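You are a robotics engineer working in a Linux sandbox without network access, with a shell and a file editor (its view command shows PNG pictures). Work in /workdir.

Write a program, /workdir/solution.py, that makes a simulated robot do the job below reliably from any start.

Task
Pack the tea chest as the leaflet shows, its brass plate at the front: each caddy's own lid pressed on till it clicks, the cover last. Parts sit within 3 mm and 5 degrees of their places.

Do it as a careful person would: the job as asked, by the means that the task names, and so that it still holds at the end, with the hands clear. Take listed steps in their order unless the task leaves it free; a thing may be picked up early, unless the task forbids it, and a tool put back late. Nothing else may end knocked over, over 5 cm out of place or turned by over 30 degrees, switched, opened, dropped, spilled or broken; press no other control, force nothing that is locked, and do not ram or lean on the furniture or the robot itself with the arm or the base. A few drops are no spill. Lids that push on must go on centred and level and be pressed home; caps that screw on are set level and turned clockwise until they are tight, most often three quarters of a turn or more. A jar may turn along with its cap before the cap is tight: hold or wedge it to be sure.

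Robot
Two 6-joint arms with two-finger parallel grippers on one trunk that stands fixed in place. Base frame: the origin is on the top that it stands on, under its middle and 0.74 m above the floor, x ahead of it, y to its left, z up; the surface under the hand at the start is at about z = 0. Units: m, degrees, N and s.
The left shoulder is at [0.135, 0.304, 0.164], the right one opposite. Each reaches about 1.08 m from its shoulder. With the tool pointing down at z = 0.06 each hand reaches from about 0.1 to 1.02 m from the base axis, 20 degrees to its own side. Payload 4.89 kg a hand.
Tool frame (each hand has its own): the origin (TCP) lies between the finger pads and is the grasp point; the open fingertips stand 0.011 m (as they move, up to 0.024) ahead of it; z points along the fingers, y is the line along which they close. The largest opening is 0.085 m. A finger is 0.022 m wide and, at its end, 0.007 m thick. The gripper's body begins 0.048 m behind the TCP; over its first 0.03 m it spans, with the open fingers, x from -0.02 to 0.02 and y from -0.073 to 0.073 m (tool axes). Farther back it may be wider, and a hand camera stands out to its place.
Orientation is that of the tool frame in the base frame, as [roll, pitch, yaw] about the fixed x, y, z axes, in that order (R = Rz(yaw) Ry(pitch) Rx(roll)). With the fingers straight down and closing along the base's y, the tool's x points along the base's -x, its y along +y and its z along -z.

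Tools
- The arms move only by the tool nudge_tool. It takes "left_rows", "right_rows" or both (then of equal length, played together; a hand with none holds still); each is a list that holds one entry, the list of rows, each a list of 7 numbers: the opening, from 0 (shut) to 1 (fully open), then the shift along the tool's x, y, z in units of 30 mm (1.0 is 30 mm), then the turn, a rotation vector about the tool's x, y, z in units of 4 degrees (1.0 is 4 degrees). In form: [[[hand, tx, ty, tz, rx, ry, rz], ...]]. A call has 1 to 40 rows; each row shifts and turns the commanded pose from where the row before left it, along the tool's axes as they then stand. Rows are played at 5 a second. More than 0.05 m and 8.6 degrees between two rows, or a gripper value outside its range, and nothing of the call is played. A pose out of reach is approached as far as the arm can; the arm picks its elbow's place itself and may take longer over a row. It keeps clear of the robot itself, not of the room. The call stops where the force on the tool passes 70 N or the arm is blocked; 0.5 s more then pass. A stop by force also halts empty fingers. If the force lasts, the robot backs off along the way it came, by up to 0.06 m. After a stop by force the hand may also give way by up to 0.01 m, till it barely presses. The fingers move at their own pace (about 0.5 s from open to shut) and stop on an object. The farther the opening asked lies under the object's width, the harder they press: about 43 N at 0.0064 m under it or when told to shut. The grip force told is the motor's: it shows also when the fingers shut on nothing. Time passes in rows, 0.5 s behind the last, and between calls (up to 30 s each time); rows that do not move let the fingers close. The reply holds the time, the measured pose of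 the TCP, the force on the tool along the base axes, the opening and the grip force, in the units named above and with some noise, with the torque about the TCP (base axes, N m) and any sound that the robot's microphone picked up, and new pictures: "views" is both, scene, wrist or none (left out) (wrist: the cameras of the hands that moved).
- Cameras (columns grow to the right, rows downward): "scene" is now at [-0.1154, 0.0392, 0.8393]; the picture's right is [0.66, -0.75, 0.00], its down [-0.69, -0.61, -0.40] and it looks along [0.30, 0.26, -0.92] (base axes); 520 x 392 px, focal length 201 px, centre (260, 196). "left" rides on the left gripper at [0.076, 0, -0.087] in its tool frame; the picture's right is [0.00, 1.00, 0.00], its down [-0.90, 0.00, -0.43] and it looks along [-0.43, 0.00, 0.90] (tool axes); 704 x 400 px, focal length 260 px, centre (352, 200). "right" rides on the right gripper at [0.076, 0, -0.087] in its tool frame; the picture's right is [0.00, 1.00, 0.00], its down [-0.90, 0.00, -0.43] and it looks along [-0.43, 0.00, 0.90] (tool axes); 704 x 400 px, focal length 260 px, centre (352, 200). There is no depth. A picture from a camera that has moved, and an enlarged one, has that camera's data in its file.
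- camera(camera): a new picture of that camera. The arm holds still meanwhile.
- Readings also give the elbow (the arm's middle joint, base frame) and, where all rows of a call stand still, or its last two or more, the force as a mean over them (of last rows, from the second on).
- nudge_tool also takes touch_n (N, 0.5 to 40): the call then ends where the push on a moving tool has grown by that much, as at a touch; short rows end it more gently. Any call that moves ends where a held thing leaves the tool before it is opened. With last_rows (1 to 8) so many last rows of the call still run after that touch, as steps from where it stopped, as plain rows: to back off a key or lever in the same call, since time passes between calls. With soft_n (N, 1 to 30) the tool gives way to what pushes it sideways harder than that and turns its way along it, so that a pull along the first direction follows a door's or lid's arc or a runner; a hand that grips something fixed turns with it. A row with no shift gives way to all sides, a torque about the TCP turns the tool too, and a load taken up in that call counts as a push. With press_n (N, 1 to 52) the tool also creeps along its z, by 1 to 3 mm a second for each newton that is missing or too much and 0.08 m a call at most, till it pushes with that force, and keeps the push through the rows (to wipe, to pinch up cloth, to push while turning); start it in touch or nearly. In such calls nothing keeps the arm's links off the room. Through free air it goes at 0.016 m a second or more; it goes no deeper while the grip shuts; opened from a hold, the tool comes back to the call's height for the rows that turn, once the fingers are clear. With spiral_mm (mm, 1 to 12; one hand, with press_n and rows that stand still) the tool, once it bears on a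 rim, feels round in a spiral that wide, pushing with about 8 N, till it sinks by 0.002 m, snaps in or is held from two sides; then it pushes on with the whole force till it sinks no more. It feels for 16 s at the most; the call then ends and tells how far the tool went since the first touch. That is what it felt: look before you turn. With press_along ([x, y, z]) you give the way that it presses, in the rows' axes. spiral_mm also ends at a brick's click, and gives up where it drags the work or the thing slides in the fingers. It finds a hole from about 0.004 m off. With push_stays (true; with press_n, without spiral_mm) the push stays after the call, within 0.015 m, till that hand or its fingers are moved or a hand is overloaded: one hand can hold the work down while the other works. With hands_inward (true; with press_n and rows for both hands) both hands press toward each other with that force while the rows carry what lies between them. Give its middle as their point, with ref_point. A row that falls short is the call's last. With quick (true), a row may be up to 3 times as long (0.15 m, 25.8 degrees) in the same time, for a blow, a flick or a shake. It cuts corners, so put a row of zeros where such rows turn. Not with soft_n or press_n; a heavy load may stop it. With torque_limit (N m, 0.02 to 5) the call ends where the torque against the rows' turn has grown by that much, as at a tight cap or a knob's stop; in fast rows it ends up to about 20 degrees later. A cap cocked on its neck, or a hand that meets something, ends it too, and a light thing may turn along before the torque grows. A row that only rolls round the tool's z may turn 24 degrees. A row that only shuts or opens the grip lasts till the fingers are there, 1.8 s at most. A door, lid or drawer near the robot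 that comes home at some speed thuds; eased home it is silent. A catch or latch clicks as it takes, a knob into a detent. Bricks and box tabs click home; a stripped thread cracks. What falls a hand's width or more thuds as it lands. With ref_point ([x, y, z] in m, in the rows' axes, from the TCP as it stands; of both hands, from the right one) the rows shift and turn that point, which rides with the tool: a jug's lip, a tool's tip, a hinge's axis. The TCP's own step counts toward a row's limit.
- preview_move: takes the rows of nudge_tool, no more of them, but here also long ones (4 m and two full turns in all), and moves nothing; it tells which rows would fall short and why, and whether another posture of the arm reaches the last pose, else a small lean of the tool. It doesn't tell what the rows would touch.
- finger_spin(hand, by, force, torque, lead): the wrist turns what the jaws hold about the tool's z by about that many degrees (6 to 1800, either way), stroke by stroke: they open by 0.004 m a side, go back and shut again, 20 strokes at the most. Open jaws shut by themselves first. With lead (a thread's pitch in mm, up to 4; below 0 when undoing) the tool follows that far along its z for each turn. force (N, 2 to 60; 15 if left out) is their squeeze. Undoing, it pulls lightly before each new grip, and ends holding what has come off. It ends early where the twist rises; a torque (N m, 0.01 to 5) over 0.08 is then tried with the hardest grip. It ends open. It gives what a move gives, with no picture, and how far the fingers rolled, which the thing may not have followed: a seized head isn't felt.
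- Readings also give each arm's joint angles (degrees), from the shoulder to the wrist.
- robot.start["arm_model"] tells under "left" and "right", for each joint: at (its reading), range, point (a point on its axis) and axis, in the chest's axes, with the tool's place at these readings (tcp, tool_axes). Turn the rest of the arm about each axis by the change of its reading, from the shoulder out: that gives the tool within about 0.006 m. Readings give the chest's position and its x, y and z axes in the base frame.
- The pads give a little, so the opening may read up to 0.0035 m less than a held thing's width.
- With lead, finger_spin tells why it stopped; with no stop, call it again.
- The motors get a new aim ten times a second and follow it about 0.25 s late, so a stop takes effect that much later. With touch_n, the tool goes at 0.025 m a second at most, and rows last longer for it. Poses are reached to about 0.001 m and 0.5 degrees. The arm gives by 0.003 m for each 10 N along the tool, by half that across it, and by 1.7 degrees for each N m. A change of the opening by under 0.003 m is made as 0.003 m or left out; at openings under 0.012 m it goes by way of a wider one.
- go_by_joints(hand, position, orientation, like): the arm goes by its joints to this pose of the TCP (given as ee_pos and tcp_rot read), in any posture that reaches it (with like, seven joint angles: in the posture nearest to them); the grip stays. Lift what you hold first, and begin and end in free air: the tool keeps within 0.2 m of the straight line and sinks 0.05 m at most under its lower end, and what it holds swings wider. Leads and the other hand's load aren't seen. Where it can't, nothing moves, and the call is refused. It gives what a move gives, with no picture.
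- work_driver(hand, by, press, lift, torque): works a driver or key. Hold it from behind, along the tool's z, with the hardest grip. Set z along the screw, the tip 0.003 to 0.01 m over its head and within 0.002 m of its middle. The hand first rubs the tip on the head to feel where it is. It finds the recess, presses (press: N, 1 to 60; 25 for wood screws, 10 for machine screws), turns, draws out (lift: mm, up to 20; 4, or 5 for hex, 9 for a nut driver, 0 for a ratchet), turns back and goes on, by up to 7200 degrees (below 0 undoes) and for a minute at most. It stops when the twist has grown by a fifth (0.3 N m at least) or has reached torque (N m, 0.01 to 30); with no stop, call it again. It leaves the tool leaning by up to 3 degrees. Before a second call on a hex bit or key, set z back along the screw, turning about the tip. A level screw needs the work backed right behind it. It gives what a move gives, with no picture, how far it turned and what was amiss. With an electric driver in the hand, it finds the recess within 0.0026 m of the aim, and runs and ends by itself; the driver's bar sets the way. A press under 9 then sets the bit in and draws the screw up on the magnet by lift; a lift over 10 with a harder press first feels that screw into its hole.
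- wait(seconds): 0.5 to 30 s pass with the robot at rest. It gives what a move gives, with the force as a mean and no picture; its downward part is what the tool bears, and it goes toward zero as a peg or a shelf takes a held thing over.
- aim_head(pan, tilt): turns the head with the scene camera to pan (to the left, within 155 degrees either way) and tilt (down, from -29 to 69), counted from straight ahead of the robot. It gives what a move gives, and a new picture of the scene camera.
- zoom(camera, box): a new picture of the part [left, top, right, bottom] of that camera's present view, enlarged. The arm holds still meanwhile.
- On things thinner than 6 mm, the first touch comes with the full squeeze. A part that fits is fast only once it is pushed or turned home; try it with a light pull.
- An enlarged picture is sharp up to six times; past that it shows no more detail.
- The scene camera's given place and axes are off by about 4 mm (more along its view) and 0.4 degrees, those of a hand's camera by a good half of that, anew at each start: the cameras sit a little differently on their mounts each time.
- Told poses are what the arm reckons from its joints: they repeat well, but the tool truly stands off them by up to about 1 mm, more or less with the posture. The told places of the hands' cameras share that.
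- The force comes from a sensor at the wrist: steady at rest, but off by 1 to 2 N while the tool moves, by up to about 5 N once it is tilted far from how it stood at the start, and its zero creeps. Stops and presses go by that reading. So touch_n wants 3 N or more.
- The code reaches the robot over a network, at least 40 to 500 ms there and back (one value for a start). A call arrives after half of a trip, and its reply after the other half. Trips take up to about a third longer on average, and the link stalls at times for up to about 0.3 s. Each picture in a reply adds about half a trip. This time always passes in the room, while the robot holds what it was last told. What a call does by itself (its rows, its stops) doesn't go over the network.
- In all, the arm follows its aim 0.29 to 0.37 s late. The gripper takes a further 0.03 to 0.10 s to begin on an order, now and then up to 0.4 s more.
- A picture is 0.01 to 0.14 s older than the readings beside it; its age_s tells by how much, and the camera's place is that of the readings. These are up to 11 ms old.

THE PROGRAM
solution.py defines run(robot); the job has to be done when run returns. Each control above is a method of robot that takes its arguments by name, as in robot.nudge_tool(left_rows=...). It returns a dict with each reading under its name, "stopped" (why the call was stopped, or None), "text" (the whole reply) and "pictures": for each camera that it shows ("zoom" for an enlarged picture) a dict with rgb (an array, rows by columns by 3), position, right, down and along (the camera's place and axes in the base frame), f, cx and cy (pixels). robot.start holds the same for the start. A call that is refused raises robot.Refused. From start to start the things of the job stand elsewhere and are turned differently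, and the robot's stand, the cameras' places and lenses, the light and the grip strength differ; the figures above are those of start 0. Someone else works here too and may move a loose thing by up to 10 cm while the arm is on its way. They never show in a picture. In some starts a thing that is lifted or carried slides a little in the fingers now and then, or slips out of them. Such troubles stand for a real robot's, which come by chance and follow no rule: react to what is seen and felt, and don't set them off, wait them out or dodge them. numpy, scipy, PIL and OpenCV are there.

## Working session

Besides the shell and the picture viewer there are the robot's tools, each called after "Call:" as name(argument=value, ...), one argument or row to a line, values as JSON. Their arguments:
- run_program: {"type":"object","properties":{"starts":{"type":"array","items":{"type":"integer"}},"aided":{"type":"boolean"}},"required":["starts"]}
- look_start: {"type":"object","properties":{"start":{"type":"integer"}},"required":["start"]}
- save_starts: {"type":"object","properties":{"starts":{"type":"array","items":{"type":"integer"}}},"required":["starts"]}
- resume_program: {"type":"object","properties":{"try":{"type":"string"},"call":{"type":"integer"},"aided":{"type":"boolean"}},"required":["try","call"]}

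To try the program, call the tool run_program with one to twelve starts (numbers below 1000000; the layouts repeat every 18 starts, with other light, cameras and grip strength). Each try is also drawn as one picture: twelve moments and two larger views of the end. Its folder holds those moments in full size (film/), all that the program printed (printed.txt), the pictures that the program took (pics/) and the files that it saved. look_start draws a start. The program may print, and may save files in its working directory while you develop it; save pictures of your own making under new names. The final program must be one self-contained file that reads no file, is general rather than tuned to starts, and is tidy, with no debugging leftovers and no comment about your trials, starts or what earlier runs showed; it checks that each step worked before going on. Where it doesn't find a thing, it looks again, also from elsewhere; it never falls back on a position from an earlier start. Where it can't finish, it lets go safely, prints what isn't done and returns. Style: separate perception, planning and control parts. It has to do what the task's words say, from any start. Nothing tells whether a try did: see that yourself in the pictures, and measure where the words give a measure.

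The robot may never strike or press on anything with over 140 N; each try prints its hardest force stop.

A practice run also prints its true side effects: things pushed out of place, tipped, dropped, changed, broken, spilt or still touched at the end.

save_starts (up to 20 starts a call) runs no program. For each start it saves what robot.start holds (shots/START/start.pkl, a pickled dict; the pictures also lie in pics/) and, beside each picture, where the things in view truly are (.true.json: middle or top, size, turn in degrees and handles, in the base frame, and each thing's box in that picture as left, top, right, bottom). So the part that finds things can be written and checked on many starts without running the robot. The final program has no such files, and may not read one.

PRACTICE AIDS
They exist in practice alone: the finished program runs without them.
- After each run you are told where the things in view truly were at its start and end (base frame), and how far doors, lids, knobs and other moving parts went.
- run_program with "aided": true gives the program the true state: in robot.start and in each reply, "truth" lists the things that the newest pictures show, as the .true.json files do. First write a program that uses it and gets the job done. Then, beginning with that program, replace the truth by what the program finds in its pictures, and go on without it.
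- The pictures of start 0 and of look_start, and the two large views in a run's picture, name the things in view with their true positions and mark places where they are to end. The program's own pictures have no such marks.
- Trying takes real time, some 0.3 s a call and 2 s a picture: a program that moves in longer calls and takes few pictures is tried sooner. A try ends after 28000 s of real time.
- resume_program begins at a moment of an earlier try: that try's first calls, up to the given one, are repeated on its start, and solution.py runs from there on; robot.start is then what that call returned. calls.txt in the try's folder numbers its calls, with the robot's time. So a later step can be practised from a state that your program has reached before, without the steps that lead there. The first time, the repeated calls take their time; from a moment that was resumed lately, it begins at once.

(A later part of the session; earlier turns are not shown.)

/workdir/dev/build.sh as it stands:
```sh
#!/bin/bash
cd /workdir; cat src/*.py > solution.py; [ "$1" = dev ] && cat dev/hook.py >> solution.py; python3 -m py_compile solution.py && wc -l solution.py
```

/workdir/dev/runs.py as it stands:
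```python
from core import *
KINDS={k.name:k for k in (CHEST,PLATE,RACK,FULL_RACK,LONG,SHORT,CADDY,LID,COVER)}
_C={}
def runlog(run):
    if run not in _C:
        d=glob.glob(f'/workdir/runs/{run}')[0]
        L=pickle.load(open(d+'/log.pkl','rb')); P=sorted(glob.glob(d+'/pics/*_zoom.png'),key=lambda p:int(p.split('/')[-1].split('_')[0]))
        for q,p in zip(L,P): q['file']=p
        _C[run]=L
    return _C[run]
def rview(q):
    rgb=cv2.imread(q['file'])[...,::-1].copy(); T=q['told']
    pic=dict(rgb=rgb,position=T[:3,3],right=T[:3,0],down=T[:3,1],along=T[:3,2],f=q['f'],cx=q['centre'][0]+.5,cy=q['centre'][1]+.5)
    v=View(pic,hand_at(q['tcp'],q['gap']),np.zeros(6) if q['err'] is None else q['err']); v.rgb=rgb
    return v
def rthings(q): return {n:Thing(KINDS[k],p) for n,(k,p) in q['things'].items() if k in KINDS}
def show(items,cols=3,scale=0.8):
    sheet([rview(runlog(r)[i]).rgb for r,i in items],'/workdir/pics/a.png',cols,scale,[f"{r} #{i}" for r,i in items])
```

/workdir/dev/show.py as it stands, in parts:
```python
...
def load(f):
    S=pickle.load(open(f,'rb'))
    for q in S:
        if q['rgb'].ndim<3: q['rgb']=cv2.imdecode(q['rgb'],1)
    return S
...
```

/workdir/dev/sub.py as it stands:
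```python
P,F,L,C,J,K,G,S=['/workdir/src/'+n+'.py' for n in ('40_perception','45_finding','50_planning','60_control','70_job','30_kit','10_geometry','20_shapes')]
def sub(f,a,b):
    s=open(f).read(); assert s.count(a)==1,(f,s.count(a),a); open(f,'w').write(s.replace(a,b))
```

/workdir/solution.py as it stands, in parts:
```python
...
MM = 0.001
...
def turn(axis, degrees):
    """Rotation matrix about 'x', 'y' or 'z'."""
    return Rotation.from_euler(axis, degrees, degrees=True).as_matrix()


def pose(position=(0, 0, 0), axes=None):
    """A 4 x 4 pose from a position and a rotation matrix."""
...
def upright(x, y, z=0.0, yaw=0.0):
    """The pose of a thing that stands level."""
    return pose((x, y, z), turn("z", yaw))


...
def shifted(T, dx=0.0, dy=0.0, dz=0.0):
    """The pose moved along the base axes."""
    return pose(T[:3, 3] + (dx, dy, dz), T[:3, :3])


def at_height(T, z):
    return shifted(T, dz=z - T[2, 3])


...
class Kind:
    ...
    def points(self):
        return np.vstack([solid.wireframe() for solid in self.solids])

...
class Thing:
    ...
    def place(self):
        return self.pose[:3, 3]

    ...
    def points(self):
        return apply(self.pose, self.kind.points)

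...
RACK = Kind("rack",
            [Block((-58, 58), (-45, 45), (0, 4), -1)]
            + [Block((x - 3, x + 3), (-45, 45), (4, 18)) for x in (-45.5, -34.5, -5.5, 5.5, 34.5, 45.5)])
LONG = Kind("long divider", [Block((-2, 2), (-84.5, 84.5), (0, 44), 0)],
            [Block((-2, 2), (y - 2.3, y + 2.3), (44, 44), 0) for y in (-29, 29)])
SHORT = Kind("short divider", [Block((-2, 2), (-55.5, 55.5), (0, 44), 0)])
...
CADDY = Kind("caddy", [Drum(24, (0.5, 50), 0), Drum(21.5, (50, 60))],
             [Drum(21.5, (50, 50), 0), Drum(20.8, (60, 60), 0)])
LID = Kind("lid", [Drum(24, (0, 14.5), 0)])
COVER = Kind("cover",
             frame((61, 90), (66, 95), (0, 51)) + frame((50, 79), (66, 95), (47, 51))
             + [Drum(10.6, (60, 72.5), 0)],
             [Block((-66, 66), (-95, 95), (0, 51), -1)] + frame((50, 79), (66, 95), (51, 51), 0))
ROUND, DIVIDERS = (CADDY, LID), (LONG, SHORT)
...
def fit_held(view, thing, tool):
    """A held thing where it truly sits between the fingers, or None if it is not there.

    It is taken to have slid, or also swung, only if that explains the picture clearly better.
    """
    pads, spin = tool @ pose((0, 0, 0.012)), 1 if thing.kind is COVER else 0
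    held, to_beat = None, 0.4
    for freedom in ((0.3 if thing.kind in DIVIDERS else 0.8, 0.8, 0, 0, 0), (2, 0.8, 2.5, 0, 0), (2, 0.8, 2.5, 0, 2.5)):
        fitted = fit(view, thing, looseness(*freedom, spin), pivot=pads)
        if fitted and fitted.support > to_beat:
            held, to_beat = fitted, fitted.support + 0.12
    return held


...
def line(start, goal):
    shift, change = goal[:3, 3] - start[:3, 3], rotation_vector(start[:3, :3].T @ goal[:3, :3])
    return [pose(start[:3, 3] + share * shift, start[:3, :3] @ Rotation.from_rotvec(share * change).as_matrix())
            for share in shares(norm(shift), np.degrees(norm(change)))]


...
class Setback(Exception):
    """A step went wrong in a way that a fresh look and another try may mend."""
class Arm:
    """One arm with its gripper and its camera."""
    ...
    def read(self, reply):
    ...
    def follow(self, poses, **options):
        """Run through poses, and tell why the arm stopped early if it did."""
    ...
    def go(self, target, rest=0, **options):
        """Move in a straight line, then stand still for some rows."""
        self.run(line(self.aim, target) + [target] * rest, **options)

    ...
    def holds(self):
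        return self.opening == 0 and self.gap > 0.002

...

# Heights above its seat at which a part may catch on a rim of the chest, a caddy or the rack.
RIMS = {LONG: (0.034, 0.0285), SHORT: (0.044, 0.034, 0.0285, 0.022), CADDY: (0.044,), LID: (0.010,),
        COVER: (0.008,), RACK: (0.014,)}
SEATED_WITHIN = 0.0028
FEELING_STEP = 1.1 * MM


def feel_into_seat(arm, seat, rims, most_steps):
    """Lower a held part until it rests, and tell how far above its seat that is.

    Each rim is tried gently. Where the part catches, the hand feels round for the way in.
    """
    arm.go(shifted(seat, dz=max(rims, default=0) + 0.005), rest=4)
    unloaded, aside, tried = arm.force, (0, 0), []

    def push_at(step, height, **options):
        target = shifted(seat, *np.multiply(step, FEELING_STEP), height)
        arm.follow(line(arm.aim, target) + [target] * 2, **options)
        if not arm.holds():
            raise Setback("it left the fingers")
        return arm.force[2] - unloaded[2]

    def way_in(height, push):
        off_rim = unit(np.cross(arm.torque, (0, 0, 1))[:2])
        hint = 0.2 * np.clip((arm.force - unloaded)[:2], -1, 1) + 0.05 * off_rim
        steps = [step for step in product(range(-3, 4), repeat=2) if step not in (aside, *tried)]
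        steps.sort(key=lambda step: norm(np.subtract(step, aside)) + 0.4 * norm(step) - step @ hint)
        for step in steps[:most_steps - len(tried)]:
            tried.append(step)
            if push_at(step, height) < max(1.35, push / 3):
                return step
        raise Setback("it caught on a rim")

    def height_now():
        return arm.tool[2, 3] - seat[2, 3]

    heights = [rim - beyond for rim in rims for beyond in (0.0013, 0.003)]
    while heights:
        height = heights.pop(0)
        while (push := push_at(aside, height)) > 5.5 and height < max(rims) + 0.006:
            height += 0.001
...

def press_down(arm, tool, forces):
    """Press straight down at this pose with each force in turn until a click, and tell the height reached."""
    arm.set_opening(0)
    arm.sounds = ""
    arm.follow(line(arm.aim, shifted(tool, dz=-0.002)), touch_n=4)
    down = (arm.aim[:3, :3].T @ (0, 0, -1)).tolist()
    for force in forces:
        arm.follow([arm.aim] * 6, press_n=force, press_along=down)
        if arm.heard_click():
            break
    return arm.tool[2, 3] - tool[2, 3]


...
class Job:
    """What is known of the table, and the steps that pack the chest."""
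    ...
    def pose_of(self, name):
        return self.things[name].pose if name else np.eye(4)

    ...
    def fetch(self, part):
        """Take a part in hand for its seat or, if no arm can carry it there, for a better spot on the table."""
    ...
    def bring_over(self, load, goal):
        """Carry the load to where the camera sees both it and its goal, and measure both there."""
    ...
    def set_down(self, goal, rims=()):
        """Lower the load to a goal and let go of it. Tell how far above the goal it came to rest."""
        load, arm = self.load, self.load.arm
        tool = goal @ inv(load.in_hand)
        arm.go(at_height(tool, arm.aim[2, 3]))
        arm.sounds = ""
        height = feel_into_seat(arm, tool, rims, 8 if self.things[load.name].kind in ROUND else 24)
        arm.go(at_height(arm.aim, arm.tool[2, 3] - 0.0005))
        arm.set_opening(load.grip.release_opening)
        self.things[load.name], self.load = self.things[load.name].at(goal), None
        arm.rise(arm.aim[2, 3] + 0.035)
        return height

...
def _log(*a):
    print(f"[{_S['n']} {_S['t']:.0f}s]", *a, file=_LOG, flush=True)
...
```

```bash
cd /workdir; cp -r src /tmp/src_026; mkdir -p dev/backup; cp -r src dev/backup/src_026; python3 - <<'E'
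import sys; sys.path.insert(0,'dev')
from sub import *
s=open(C).read()
a=s.index('# Heights above its seat at which'); b=s.index('def press_down')
s=s[:a]+'''# Heights above its seat at which a part may catch on a rim of the chest, a caddy or the rack.
LIP, RIBS = 0.033, 0.0285
RIMS = {LONG: (LIP, RIBS), SHORT: (0.044, LIP, RIBS, 0.022), CADDY: (0.044,), LID: (0.010,),
        COVER: (0.008,), RACK: (0.014,)}
SEATED_WITHIN = 0.0028


class Feeler:
    """Lowers a held part toward its seat in small steps, and reads the force after each."""
    STEP = 1.0 * MM
    CAUGHT = 2.0

    def __init__(self, arm, kind, in_hand, seat):
        self.arm, self.kind, self.in_hand, self.seat = arm, kind, in_hand, seat
        self.aside, self.height, self.tilt = np.zeros(2), 0.0, 0.0      # in the seat's axes
        self.unloaded = self.force = np.zeros(3)

    def tool(self):
        return self.seat @ pose((*self.aside, self.height), turn("x", self.tilt)) @ inv(self.in_hand)

    def feel(self, rest=2, **options):
        """Go to the pose that is set, and tell how hard the part is pushed up there."""
        arm, target = self.arm, self.tool()
        arm.follow(line(arm.aim, target) + [target] * rest, **options)
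        if not arm.holds():
            raise Setback("it left the fingers")
        self.force = arm.force @ self.seat[:3, :3] - self.unloaded
        return self.force[2]

    def height_now(self):
        return self.height + self.arm.tool[2, 3] - self.tool()[2, 3]

    def lower(self, rims):
        """Lower the part past these rims until it rests, and tell how far above its seat that is."""
        self.height = max(rims, default=0) + 0.008
        self.feel(rest=4)
        self.unloaded = self.force
        if LIP in rims:
            self.dip_one_end([rim for rim in rims if rim > LIP])
        for rim in rims:
            self.pass_rim(rim)
        self.height = 0.001
        self.feel(touch_n=5)
        self.height = self.height_now() - 0.002
        while self.feel() < 3.2 and self.height > -0.012:
            self.height -= 0.002
        if not -0.008 < self.height_now() < min((*rims, 0.01)) - 0.003:
            raise Setback(f"it came to rest {self.height_now() / MM:.0f} mm above its seat")
        return self.height_now()

    def dip_one_end(self, rims_above):
        """Bring a divider in aslant, until its lower end meets the chest's wall, and then level it."""
        rise, level = 0.004, (LIP + RIBS) / 2
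        slant = np.degrees(rise / self.kind.points[:, 1].max())
        end = 1 if inv(self.in_hand)[1, 3] > 0 else -1
        self.aside[1], self.tilt = -0.003 * end, -slant * end
        for rim in rims_above:
            self.pass_rim(rim)
        self.height = level + rise
        while self.feel() > self.CAUGHT and self.height < LIP + 2 * rise:
            self.height += self.STEP
        before = self.force[1]
        while (before - self.force[1]) * end < 1.3 and self.aside[1] * end < 0.0045:
            self.aside[1] += self.STEP * end
            self.feel()
        if (before - self.force[1]) * end < 1.3:
            self.aside[1] = 0
        self.height, self.tilt = self.height - rise, 0.0
        self.feel()

    def pass_rim(self, rim):
        """Creep past a rim, feeling round for the way in wherever the part catches."""
        steps_left = 8 if self.kind in ROUND else 24
        while self.height > rim - 0.0034:
            self.height = min(self.height - 1.2 * MM, rim)
            while (push := self.feel()) > 5.5 and self.height < rim + 0.006:
                self.height += self.STEP
            caught_at = self.aside
            for step in self.steps_round()[:steps_left] if push > self.CAUGHT else ():
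                self.aside, steps_left = caught_at + step, steps_left - 1
                if self.feel() < push / 2:
                    break
            if self.force[2] > max(self.CAUGHT, push / 2):
                raise Setback("it caught on a rim")
            self.aside = self.aside + 0.5 * self.STEP * np.trunc(np.clip(self.force[:2] / 1.5, -1, 1))

    def steps_round(self):
        """Steps aside from where the part is caught, the likelier ways in first."""
        hint = 0.2 * np.clip(self.force[:2], -1, 1)
        effort = (1, 2.5) if self.kind in DIVIDERS and RIBS - 0.004 < self.height < LIP - 0.004 else (1, 1)
        steps = np.array([step for step in product(range(-3, 4), repeat=2) if any(step)])
        return self.STEP * steps[np.argsort(norm(steps * effort, axis=1) - steps @ hint)]


'''+s[b:]
open(C,'w').write(s)
sub(J,'''        tool = goal @ inv(load.in_hand)
        arm.go(at_height(tool, arm.aim[2, 3]))
        arm.sounds = ""
        height = feel_into_seat(arm, tool, rims, 8 if self.things[load.name].kind in ROUND else 24)
''','''        arm.go(at_height(goal @ inv(load.in_hand), arm.aim[2, 3]))
        arm.sounds = ""
        height = Feeler(arm, self.things[load.name].kind, load.in_hand, goal).lower(rims)
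''')
sub(P,"((0.3 if thing.kind in DIVIDERS else 0.8, 0.8, 0, 0, 0),","((0 if thing.kind in DIVIDERS else 0.8, 0.8, 0, 0, 0),")
E
cat > dev/hook_insert.py <<'E'

# ======== insertion trials ========
_install = Job.install; _N = 10
_feel = Feeler.feel
def _fl(s, *a, **k):
    r = _feel(s, *a, **k); _log('    feel', s.aside * 1000, f"h{s.height*1000:.1f} t{s.tilt:.1f} F", s.force, 'M', np.round(s.arm.torque @ s.seat[:3, :3] * 100), 'at', (inv(s.seat) @ s.arm.tool @ s.in_hand)[:3, 3] * 1000); return r
Feeler.feel = _fl
Arm.follow = _follow
def _inst(job, part):
    rng = np.random.default_rng(int(abs(job.things['chest'].place[0]) * 1e7))
    if part.name.startswith('second'): raise SystemError('enough')
    if not job.load and part.name not in job.packed:
        job.fetch(part); load = job.load; arm = load.arm
        for n in range(_N):
            job.bring_over(load, job.pose_of('chest') @ load.seat)
            e = rng.uniform(-1, 1, 4) * (1.0, 2.0, 0.8, 0.3) * (n > 0)
            goal = job.pose_of('chest') @ load.seat @ upright(*(e[:3] * MM), e[3])
            arm.go(at_height(goal @ inv(load.in_hand), arm.aim[2, 3])); c = _S['n']
            _log('TRIAL', part.name, n, e)
            try: r = f"ok {Feeler(arm, part.kind, load.in_hand, goal).lower(RIMS[part.kind]) * 1000 + e[2]:.1f}"
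            except Setback as s: r = str(s)
            _log('RESULT', part.name, n, e, r, 'calls', _S['n'] - c)
            arm.go(shifted(arm.aim, dz=0.004)); arm.follow(line(arm.aim, at_height(arm.aim, 0.1)), touch_n=30); arm.rise(load.height)
    _install(job, part)
Job.install = _inst
E
dev/build.sh dev; cat dev/hook_insert.py >> solution.py
```

```text
1754 solution.py
```

Call:
run_program(
  starts=[30],
  aided=true,
)

```text
start 30: the program ran to its end; ended at 828 s after 643 calls; force stops 0; side effects: none; picture: runs/027_start30/film.png
truly, at the start (base frame, m): long divider middle [0.337, 0.27, 0.026], turned -90.0 degrees; short divider middle [0.297, 0.27, 0.026], turned -90.0 degrees; short divider middle [0.257, 0.27, 0.026], turned -90.0 degrees; green tea caddy middle [0.328, -0.194, 0.03], turned -91.0 degrees; red tea caddy middle [0.151, -0.239, 0.03], turned -124.0 degrees; yellow tea caddy middle [0.342, -0.121, 0.03], turned -92.0 degrees; blue tea caddy middle [0.182, -0.013, 0.03], turned -124.0 degrees; white tea caddy middle [0.31, -0.308, 0.03], turned -109.0 degrees; black tea caddy middle [0.243, -0.124, 0.03], turned -126.0 degrees; chest cover middle [0.435, 0.262, 0.037], turned -95.0 degrees; green caddy lid middle [0.431, -0.322, 0.008], turned 70.0 degrees; red caddy lid middle [0.409, -0.13, 0.008], turned -90.0 degrees; yellow caddy lid middle [0.482, -0.055, 0.008], turned -119.0 degrees; blue caddy lid middle [0.469, -0.214, 0.008], turned -73.0 degrees; white caddy lid middle [0.484, -0.134, 0.008], turned -89.0 degrees; black caddy lid middle [0.457, 0.056, 0.008], turned -127.0 degrees
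truly, at the end (base frame, m): long divider middle [0.325, 0.026, 0.03], turned 92.0 degrees; short divider middle [0.323, 0.055, 0.03], turned 2.0 degrees; short divider middle [0.257, 0.27, 0.026], turned -90.0 degrees; green tea caddy middle [0.328, -0.194, 0.03], turned -91.0 degrees; red tea caddy middle [0.151, -0.239, 0.03], turned -124.0 degrees; yellow tea caddy middle [0.342, -0.121, 0.03], turned -92.0 degrees; blue tea caddy middle [0.182, -0.013, 0.03], turned -124.0 degrees; white tea caddy middle [0.31, -0.308, 0.03], turned -109.0 degrees; black tea caddy middle [0.243, -0.124, 0.03], turned -126.0 degrees; chest cover middle [0.435, 0.262, 0.037], turned -95.0 degrees; green caddy lid middle [0.431, -0.322, 0.008], turned 70.0 degrees; red caddy lid middle [0.409, -0.13, 0.008], turned -90.0 degrees; yellow caddy lid middle [0.482, -0.055, 0.008], turned -119.0 degrees; blue caddy lid middle [0.469, -0.214, 0.008], turned -73.0 degrees; white caddy lid middle [0.484, -0.134, 0.008], turned -89.0 degrees; black caddy lid middle [0.457, 0.056, 0.008], turned -127.0 degrees
^^^
  File "solution.py", line 1765, in _inst
    if part.name.startswith('second'): raise SystemError('enough')
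                                       ^^^^^^^^^^^^^^^^^^^^^^^^^^^
SystemError: enough

2 done real 970 cpu 13 sim 827 calls 643 pics 39
```

```bash
cd /workdir; grep "RESULT\|nudge_tool" runs/027_start30/log.txt | cut -c1-220; grep "fit_held" runs/027_start30/log.txt | cut -c1-170 | awk 'NR%3==1' | head -12;  grep -A26 "TRIAL long divider [13]" runs/027_start30/log.txt | cut -c10-150
```

```text
[65 89s] RESULT long divider 0 [ 0. -0. -0.  0.] ok 0.2 calls 15
[85 114s] RESULT long divider 1 [-0.7  1.2  0.4 -0.1] ok 0.2 calls 13
[105 140s] RESULT long divider 2 [ 0.5  0.2 -0.2  0.2] ok 0.2 calls 13
[127 168s] RESULT long divider 3 [-0.7 -0.2  0.4  0.1] ok -0.1 calls 15
[148 194s] RESULT long divider 4 [ 0.2 -0.8  0.2  0.3] ok -0.0 calls 14
[170 222s] RESULT long divider 5 [-0.3 -1.4 -0.7 -0.2] ok -0.2 calls 15
[197 257s] RESULT long divider 6 [-0.1  1.7  0.6  0.1] ok -0.2 calls 20
[218 284s] RESULT long divider 7 [-0.1  0.7  0.7 -0. ] ok -0.3 calls 14
[238 310s] RESULT long divider 8 [-0.4  1.   0.2  0.1] ok -0.7 calls 13
[261 339s] RESULT long divider 9 [-0.6 -1.8  0.1 -0.2] ok -0.6 calls 16
[326 423s] RESULT first short divider 0 [-0.  0.  0.  0.] ok -0.2 calls 25
[355 460s] RESULT first short divider 1 [ 0.8  1.7 -0.2 -0.1] ok -0.1 calls 22
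[389 504s] RESULT first short divider 2 [-0.2 -0.1  0.6  0.1] ok -0.1 calls 27
[421 545s] RESULT first short divider 3 [ 0.6 -1.1 -0.2 -0.1] ok 0.4 calls 25
[456 590s] RESULT first short divider 4 [ 0.4 -1.9 -0.3 -0.3] ok 0.2 calls 28
[488 631s] RESULT first short divider 5 [ 0.9 -1.3 -0.7  0.2] ok -0.3 calls 25
[517 668s] RESULT first short divider 6 [ 0.7  1.6 -0.1 -0.2] ok 0.1 calls 22
[549 709s] RESULT first short divider 7 [-0.7 -0.3  0.   0.3] ok 0.1 calls 25
[580 749s] RESULT first short divider 8 [-0.5 -1.4  0.4 -0. ] ok -0.4 calls 24
[608 785s] RESULT first short divider 9 [ 0.   1.6  0.4 -0.1] ok -0.2 calls 21
[643 827s] {'nudge_tool': [41, 108, 130], 'preview_move': [39, 9, 0], 'zoom': [39, 21, 0], 'nudge_tool/short': [524, 821, 698]}
[49 66s]   fit#13 fit_held long divider 0.77 (338.8,71.1,101.1 y-179.9 t0.1) moved[0.1 0.  0. ] err[-0.3  1.2  0.1] dyaw 0.1 TILT 0 long
[71 94s]   fit#14 fit_held long divider 0.82 (337.7,69.2,100.5 y180.0 t0.1) moved[-0.1  0.  -0. ] err[-0.3  1.2  0.5] dyaw 0.0 TILT 0 long
[91 120s]   fit#15 fit_held long divider 0.83 (337.2,67.2,100.1 y180.0 t0.2) moved[ 0.3 -0.   0. ] err[0.1 1.2 0.1] dyaw 0.0 TILT 0 long
[111 145s]   fit#16 fit_held long divider 0.83 (337.1,66.6,100.2 y-179.7 t0.1) moved[-0.4 -0.   0. ] err[-0.9  1.5  0.2] dyaw 0.3 TILT 0 long
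[133 173s]   fit#17 fit_held long divider 0.85 (336.7,66.3,100.0 y-179.7 t0.1) moved[0.3 0.  0. ] err[-0.3  1.2  0. ] dyaw 0.3 TILT 0 long
[154 200s]   fit#18 fit_held long divider 0.87 (336.9,64.9,99.1 y-179.7 t0.1) moved[-0.1 -0.  -0. ] err[-0.1  1.  -0.9] dyaw 0.3 TILT 0 long
[176 228s]   fit#19 fit_held long divider 0.83 (337.2,62.9,100.1 y-179.7 t0.1) moved[0.2 0.  0. ] err[0.2 0.8 0.1] dyaw 0.3 TILT 0 long
[203 263s]   fit#20 fit_held long divider 0.82 (337.0,61.4,99.7 y-179.8 t0.0) moved[-0.3 -0.  -0. ] err[ 0.   1.4 -0.3] dyaw 0.2 TILT 0 long
[224 290s]   fit#21 fit_held long divider 0.85 (337.0,60.6,99.7 y179.8 t0.1) moved[-0.  0. -0.] err[-0.   1.7 -0.3] dyaw -0.2 TILT 0 long
[244 316s]   fit#22 fit_held long divider 0.86 (336.8,60.7,99.4 y179.8 t0.1) moved[-0.1  0.  -0. ] err[-0.2  0.8 -0.6] dyaw -0.2 TILT 0 long
[267 345s]   fit#23 fit_held long divider 0.88 (337.3,59.9,99.7 y179.8 t0.1) moved[ 0.2 -0.   0. ] err[ 0.2  0.8 -0.3] dyaw -0.2 TILT 0 long
[300 388s]   fit#27 fit_held short divider 0.76 (371.4,50.6,100.2 y89.9 t0.1) moved[-0.  -0.6  0. ] err[ 0.4 -0.4  0.2] dyaw -0.1 TILT 0 short
TRIAL long divider 1 [-0.7  1.2  0.4 -0.1]
    feel [0. 0.] h41.0 t0.0 F [-0.6  0.1 -0.1] M [  8. -10.   4.] at [-0.6 -0.4 41.5]
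    feel [ 0. -3.] h34.8 t-2.7 F [ 0.5 -0.3  0.3] M [ 4. -3.  3.] at [-0.3 -3.1 34.9]
     feel [ 0. -2.] h34.8 t-2.7 F [ 0.7 -3.   1.2] M [-4. -3.  2.] at [-0.5 -2.9 35.1]
     feel [ 0. -2.] h30.8 t0.0 F [ 0.5 -1.1 -0.1] M [-1. -2.  3.] at [-0.3 -2.1 31.6]
     feel [ 0. -2.] h29.6 t0.0 F [ 0.6 -0.3 -0. ] M [3. 1. 2.] at [-0.3 -2.3 29.7]
     feel [ 0. -2.] h28.4 t0.0 F [ 0.6 -0.4  0.3] M [ 7. -1.  2.] at [-0.  -2.1 28.7]
     feel [ 0. -2.] h27.2 t0.0 F [ 1.2 -1.2  2. ] M [13. -3.  0.] at [ 0.2 -2.1 28.2]
     feel [ 1. -2.] h27.2 t0.0 F [ 0.5 -0.4  0.2] M [ 4. -8.  4.] at [ 0.6 -2.1 27.6]
     feel [ 1. -2.] h26.0 t0.0 F [ 0.4 -0.2  0.3] M [-1. -7.  4.] at [ 0.6 -2.2 26.3]
     feel [ 1. -2.] h24.8 t0.0 F [ 0.3 -0.3  0.3] M [ 4. -9.  5.] at [ 0.6 -2.3 25.2]
     feel [ 1. -2.] h1.0 t0.0 F [ 0.1 -0.3  0.2] M [ 3. -8.  3.] at [ 0.8 -2.1  1.7]
     feel [ 1. -2.] h-0.3 t0.0 F [ 0.1 -0.8  1.1] M [ 11. -10.   0.] at [ 0.9 -2.2  0.1]
     feel [ 1. -2.] h-2.3 t0.0 F [ 0.6 -1.8  5.1] M [-34. -15.   1.] at [ 0.8 -2.  -0.2]
 RESULT long divider 1 [-0.7  1.2  0.4 -0.1] ok 0.2 calls 13
 bring_over long divider 
  picture#15 left (336.8,67.0,141.0 y90.0 t0.2) f260
   fit#15 fit_held long divider 0.83 (337.2,67.2,100.1 y180.0 t0.2) moved[ 0.3 -0.   0. ] err[0.1 1.2 0.1] dyaw 0.0 TILT 0 long
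   fit#15 fit_held long divider 0.88 (337.2,65.5,100.0 y180.0 t0.2) moved[ 0.3 -1.8 -0.1] err[ 0.1 -0.6 -0. ] dyaw 0.0 TILT 0 long
   fit#15 fit_held long divider 0.88 (337.2,65.6,100.0 y-180.0 t0.3) moved[ 0.3 -1.7 -0.1] err[ 0.1 -0.6 -0. ] dyaw 0.0 TILT 0 long
   fit#15 refit chest 0.84 (337.1,31.4,-0.0 y-0.0 t0.0) moved[ 0.3 -1.1 -0.2] 
 TRIAL long divider 2 [ 0.5  0.2 -0.2  0.2]
     feel [0. 0.] h41.0 t0.0 F [-0.9  0.4 -0.2] M [ -3. -18.   1.] at [-0.3 -0.1 41.5]
     feel [ 0. -3.] h34.8 t-2.7 F [ 0.6 -0.2 -0.1] M [-5. -5.  2.] at [-0.1 -2.7 35.1]
     feel [ 0. -2.] h34.8 t-2.7 F [ 0.8 -0.8  0.1] M [-10.  -4.   2.] at [-0.2 -2.2 35. ]
     feel [ 0. -1.] h34.8 t-2.7 F [ 1.2 -3.4  1.1] M [-10.  -3.  -1.] at [-0.5 -2.2 35.4]
     feel [ 0. -1.] h30.8 t0.0 F [ 0.6 -0.3  0.1] M [-3. -7.  4.] at [-0.4 -1.5 31.1]

] TRIAL long divider 3 [-0.7 -0.2  0.4  0.1]
]     feel [0. 0.] h41.0 t0.0 F [-0.5  0.   0.2] M [ 5. -3.  3.] at [-0.5 -0.6 41.1]
]     feel [ 0. -3.] h34.8 t-2.7 F [ 0.  -0.2 -0.3] M [  1. -11.   4.] at [-0.4 -2.9 34.8]
]     feel [ 0. -2.] h34.8 t-2.7 F [ 0.  -0.1 -0.3] M [ 4. -8.  4.] at [-0.4 -1.9 34.8]
]     feel [ 0. -1.] h34.8 t-2.7 F [ 0.  -0.2 -0.3] M [-0. -8.  4.] at [-0.5 -1.9 34.9]
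]     feel [0. 0.] h34.8 t-2.7 F [-0.1 -3.4  0.5] M [ -1. -11.   3.] at [-0.2 -1.5 35. ]
]     feel [0. 0.] h30.8 t0.0 F [-0.2 -1.1 -0.3] M [-1. -6.  1.] at [-0.1 -0.4 31.3]
]     feel [0. 0.] h29.6 t0.0 F [ 0.1 -0.2 -0.2] M [-0. -1.  0.] at [-0.2 -0.5 30.2]
]     feel [0. 0.] h28.4 t0.0 F [-0.  -0.3  0.1] M [ -3. -14.   2.] at [ 0.  -0.3 28.5]
]     feel [0. 0.] h27.2 t0.0 F [ 0.2 -1.1  2. ] M [  8. -10.  -1.] at [ 0.  -0.2 28.1]
]     feel [0. 0.] h26.0 t0.0 F [ 1.  -1.5  5.4] M [  4. -16.  -1.] at [ 0.2 -0.2 28. ]
]     feel [1. 0.] h26.0 t0.0 F [ 0.  -0.6  1.1] M [ -1. -10.   0.] at [ 1.2 -0.4 25.5]
]     feel [1. 0.] h24.8 t0.0 F [ 0.  -0.4  0.3] M [-3. -3.  2.] at [ 1.2 -0.5 24.7]
]     feel [1. 0.] h1.0 t0.0 F [-0.2 -0.2 -0.4] M [ 2. -8. -1.] at [ 1.3 -0.5  1.2]
]     feel [1. 0.] h-0.8 t0.0 F [ 0.1 -0.6  1.1] M [ -3. -11.   3.] at [ 1.1 -0.4 -0.5]
]     feel [1. 0.] h-2.8 t0.0 F [ 0.8 -1.3  5.4] M [33. -9. -1.] at [ 1.  -0.3 -0.5]
] RESULT long divider 3 [-0.7 -0.2  0.4  0.1] ok -0.1 calls 15
] bring_over long divider 
]  picture#17 left (336.4,66.1,140.9 y90.3 t0.1) f260
]   fit#17 fit_held long divider 0.85 (336.7,66.3,100.0 y-179.7 t0.1) moved[0.3 0.  0. ] err[-0.3  1.2  0. ] dyaw 0.3 TILT 0 long
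]   fit#17 fit_held long divider 0.92 (336.7,64.8,100.2 y-179.7 t0.1) moved[ 0.4 -1.5  0.2] err[-0.3 -0.2  0.2] dyaw 0.3 TILT 0 long
]   fit#17 fit_held long divider 0.92 (336.7,64.9,100.2 y-179.7 t0.2) moved[ 0.4 -1.5  0.2] err[-0.3 -0.2  0.2] dyaw 0.3 TILT 0 long
]   fit#17 refit chest 0.84 (336.8,29.7,0.1 y0.2 t0.0) moved[ 0.1 -1.  -0.1] 
] TRIAL long divider 4 [ 0.2 -0.8  0.2  0.3]
]     feel [0. 0.] h41.0 t0.0 F [-0.7 -0.1 -0.2] M [  5. -11.   1.] at [-0.4 -0.2 40.8]
]     feel [ 0. -3.] h34.8 t-2.7 F [-0.   0.2  0.3] M [-0. -9.  3.] at [-0.3 -3.  34.7]
]     feel [ 0. -2.] h34.8 t-2.7 F [0.1 0.1 0.3] M [ 2. -6.  3.] at [-0.7 -1.8 34.6]
```

```bash
cd /workdir; grep -A28 "TRIAL first short divider [24]" runs/027_start30/log.txt | cut -c14-125; python3 - <<'E'
import sys; sys.path.insert(0,'dev')
from sub import *
sub(P,"((0 if thing.kind in DIVIDERS else 0.8, 0.8, 0, 0, 0),","((1.2, 0.8, 0, 0, 0),")
sub(C,"-0.003 * end,","-0.004 * end,")
E
```

```text
IAL first short divider 2 [-0.2 -0.1  0.6  0.1]
  feel [0. 0.] h52.0 t0.0 F [ 0.1 -0.9 -0.8] M [10.  5.  4.] at [ 0.2  0.2 52.3]
  feel [ 0. -3.] h44.0 t-4.1 F [0.4 0.1 0.4] M [10.  6.  3.] at [ 0.4 -2.9 44.9]
  feel [ 0. -3.] h42.8 t-4.1 F [0.4 0.1 0.3] M [11. 12.  2.] at [ 0.1 -2.7 43. ]
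  feel [ 0. -3.] h41.6 t-4.1 F [0.4 0.2 0.2] M [13.  8.  3.] at [ 0.1 -2.8 41.9]
  feel [ 0. -3.] h40.4 t-4.1 F [0.3 0.2 0.1] M [14.  4.  2.] at [ 0.2 -2.8 40.7]
  feel [ 0. -3.] h34.8 t-4.1 F [0.6 0.2 0.2] M [10. 12.  3.] at [ 0.1 -2.9 35.5]
  feel [ 0. -2.] h34.8 t-4.1 F [0.6 0.2 0.3] M [ 9. 10.  3.] at [-0.1 -1.8 35.5]
  feel [ 0. -1.] h34.8 t-4.1 F [0.6 0.4 0.1] M [6. 7. 4.] at [-0.3 -0.8 35.3]
  feel [0. 0.] h34.8 t-4.1 F [ 0.3  0.3 -0.1] M [10.  6.  2.] at [ 0.6  0.3 35.2]
  feel [0. 1.] h34.8 t-4.1 F [ 0.6 -0.8 -0. ] M [8. 8. 2.] at [ 0.4  1.  35.1]
  feel [0. 2.] h34.8 t-4.1 F [ 0.9 -2.3  0.8] M [1. 8. 2.] at [ 0.2  1.4 35.6]
  feel [0. 2.] h30.8 t0.0 F [ 0.4 -0.6  2.1] M [10. 11.  5.] at [-0.1  2.3 31.9]
  feel [0. 2.] h29.6 t0.0 F [ 0.8 -0.9  4.8] M [16.  8.  3.] at [-0.1  1.9 31.4]
  feel [0. 1.] h29.6 t0.0 F [ 0.7 -0.4  3.3] M [14. 11.  4.] at [-0.   1.3 31. ]
  feel [1. 2.] h29.6 t0.0 F [-0.8 -2.7  2.8] M [ 5. 19.  9.] at [ 0.3  1.3 31.2]
  feel [1. 1.] h29.6 t0.0 F [ 0.5 -0.7  0.5] M [7. 5. 2.] at [ 0.8  1.1 29.8]
  feel [1. 1.] h28.4 t0.0 F [0.6 0.1 0.2] M [ 8. 11.  3.] at [ 0.6  1.3 28.9]
  feel [1. 1.] h27.2 t0.0 F [0.7 0.2 0.3] M [10. 12.  4.] at [ 0.8  1.3 27.9]
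  feel [1. 1.] h26.0 t0.0 F [0.7 0.3 0.3] M [ 7. 10.  3.] at [ 0.7  1.3 26.9]
  feel [1. 1.] h24.8 t0.0 F [0.5 0.2 0.2] M [11. 10.  3.] at [ 0.6  1.3 25.7]
  feel [1. 1.] h22.0 t0.0 F [0.4 0.3 0.4] M [11. 11.  3.] at [ 0.7  1.1 22.7]
  feel [1. 1.] h20.8 t0.0 F [0.3 0.2 0.4] M [11.  2.  3.] at [ 0.6  1.2 21.8]
  feel [1. 1.] h19.6 t0.0 F [0.4 0.3 0.5] M [9. 5. 3.] at [ 0.7  1.2 20.5]
  feel [1. 1.] h18.4 t0.0 F [0.5 0.1 0.6] M [10. 10.  5.] at [ 0.9  1.2 18.5]
  feel [1. 1.] h1.0 t0.0 F [0.6 0.4 0.5] M [ 8. 11.  2.] at [0.9 1.3 1.1]
  feel [1. 1.] h-0.9 t0.0 F [0.6 0.3 1. ] M [11.  9.  2.] at [ 0.9  1.3 -0.8]
  feel [1. 1.] h-2.9 t0.0 F [1.2 1.  6.2] M [17. 13.  3.] at [ 0.7  1.3 -0.8]
SULT first short divider 2 [-0.2 -0.1  0.6  0.1] ok -0.1 calls 27

IAL first short divider 4 [ 0.4 -1.9 -0.3 -0.3]
  feel [0. 0.] h52.0 t0.0 F [ 0.2 -0.6 -1.1] M [7. 7. 4.] at [ 0.1  0.5 52.1]
  feel [ 0. -3.] h44.0 t-4.1 F [ 0.2 -0.1  0.4] M [7. 8. 2.] at [ 0.5 -2.2 44.7]
  feel [ 0. -3.] h42.8 t-4.1 F [0.2 0.1 0.7] M [13. 11.  3.] at [ 0.6 -2.5 43.5]
  feel [ 0. -3.] h41.6 t-4.1 F [ 0.1 -0.1  0.4] M [ 7. -0.  3.] at [ 0.3 -2.4 41.2]
  feel [ 0. -3.] h40.4 t-4.1 F [0.2 0.  0.5] M [3. 4. 3.] at [ 0.3 -2.4 40.2]
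  feel [ 0. -3.] h34.8 t-4.1 F [ 0.1 -0.1  0.1] M [6. 6. 1.] at [ 0.5 -2.4 35.2]
  feel [ 0. -2.] h34.8 t-4.1 F [0.2 0.  0.1] M [7. 3. 1.] at [ 0.3 -1.5 35.2]
  feel [ 0. -1.] h34.8 t-4.1 F [0.2 0.  0.3] M [9. 8. 1.] at [ 0.  -0.6 35. ]
  feel [0. 0.] h34.8 t-4.1 F [0.4 0.1 0.3] M [ 8. 10.  1.] at [-0.2  0.4 34.9]
  feel [0. 1.] h34.8 t-4.1 F [0.4 0.1 0.4] M [10.  6.  1.] at [-0.4  1.4 35.1]
  feel [0. 2.] h34.8 t-4.1 F [ 0.  -0.6  0.4] M [2. 9. 3.] at [ 0.4  2.4 35. ]
  feel [0. 3.] h34.8 t-4.1 F [ 0.4 -2.7  0.6] M [ 1. -2.  2.] at [ 0.3  2.6 35.1]
  feel [0. 3.] h30.8 t0.0 F [ 0.5 -0.2  0.3] M [2. 8. 5.] at [ 0.6  3.4 31.4]
  feel [0. 3.] h29.6 t0.0 F [0.4 0.6 0.3] M [4. 7. 4.] at [ 0.6  3.5 30.1]
  feel [0. 3.] h28.4 t0.0 F [0.4 0.3 0.3] M [ 7. 10.  4.] at [ 0.6  3.5 29.2]
  feel [0. 3.] h27.2 t0.0 F [0.1 0.3 2.7] M [ 9. 10.  9.] at [ 0.1  3.3 28.3]
  feel [1. 3.] h27.2 t0.0 F [-2.  -0.4  2.9] M [11. 18. 13.] at [ 0.2  3.4 28.2]
  feel [-1.  3.] h27.2 t0.0 F [1.7 0.7 1.5] M [ 1. -5. 18.] at [ 0.   3.1 27.4]
  feel [2. 3.] h27.2 t0.0 F [-2.7 -0.2  0.6] M [ 9. 11. 11.] at [ 0.8  3.6 27.7]
  feel [1.5 3. ] h26.0 t0.0 F [-2.9  0.   1.6] M [10. 14. 11.] at [ 0.8  3.6 27.4]
  feel [1. 3.] h24.8 t0.0 F [-1.  -0.2  0.8] M [16.  7.  7.] at [ 0.8  3.5 25.6]
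  feel [1. 3.] h22.0 t0.0 F [-0.1  0.1  0.7] M [5. 3. 9.] at [ 0.7  3.5 22.4]
  feel [1. 3.] h20.8 t0.0 F [0.1 0.5 0.9] M [ 6.  6. 10.] at [ 0.8  3.5 21.4]
  feel [1. 3.] h19.6 t0.0 F [0.2 0.3 0.7] M [8. 5. 8.] at [ 0.9  3.4 20.4]
  feel [1. 3.] h18.4 t0.0 F [0.1 0.3 0.8] M [6. 3. 7.] at [ 1.   3.6 18.4]
  feel [1. 3.] h1.0 t0.0 F [0.5 0.1 0.7] M [2. 8. 7.] at [0.8 3.4 1.4]
  feel [1. 3.] h-0.6 t0.0 F [0.4 0.7 2.4] M [8. 6. 6.] at [0.9 3.7 0.4]
  feel [1. 3.] h-2.6 t0.0 F [1.  1.4 6.6] M [21. -4.  3.] at [0.9 3.6 0.4]
```

```bash
cd /workdir/dev; cat show.py; python3 -c "
from runs import *
L=runlog('027_start30'); print(len(L), L[0]['truth'][0])
show([('027_start30',i) for i in (0,2,10,11)],2,1.0)"; grep -h "fit_held" ../runs/021_start{1,3,8}/log.txt | awk '{print $5,$6,$7,$8,$9,$10,$11,$12,$13,$14,$15}' | cut -c1-110 | head -0
```

```text
import pickle,sys,numpy as np,cv2
def sheet(ims,out,cols,scale=1,names=None):
    ims=[cv2.resize(i,None,fx=scale,fy=scale,interpolation=cv2.INTER_AREA if scale<1 else cv2.INTER_CUBIC) for i in ims]
    h=max(i.shape[0] for i in ims);w=max(i.shape[1] for i in ims);rows=(len(ims)+cols-1)//cols
    M=np.zeros((h*rows,w*cols,3),np.uint8)
    for k,i in enumerate(ims):
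        M[h*(k//cols):h*(k//cols)+i.shape[0],w*(k%cols):w*(k%cols)+i.shape[1]]=i
        if names: cv2.putText(M,str(names[k]),(w*(k%cols)+4,h*(k//cols)+16),0,0.5,(255,0,255),1)
    cv2.imwrite(out,M[...,::-1])
def load(f):
    S=pickle.load(open(f,'rb'))
    for q in S:
        if q['rgb'].ndim<3: q['rgb']=cv2.imdecode(q['rgb'],1)
    return S
if __name__=='__main__':
    S=load(sys.argv[1])
    if len(sys.argv)==2: print([(i,s['name']) for i,s in enumerate(S)]);sys.exit()
    idx=[int(a) for a in sys.argv[4:]]
    sheet([S[i]['rgb'] for i in idx],'/workdir/pics/a.png',int(sys.argv[2]),float(sys.argv[3]),[f"{i} {S[i]['name']}" for i in idx])
39 {'name': 'long divider', 'centre': [0.337, 0.27, 0.026], 'size': [0.169, 0.004, 0.044], 'yaw': -90.0, 'tilt': 0, 'foot_top_z': [0.004, 0.048]}
```

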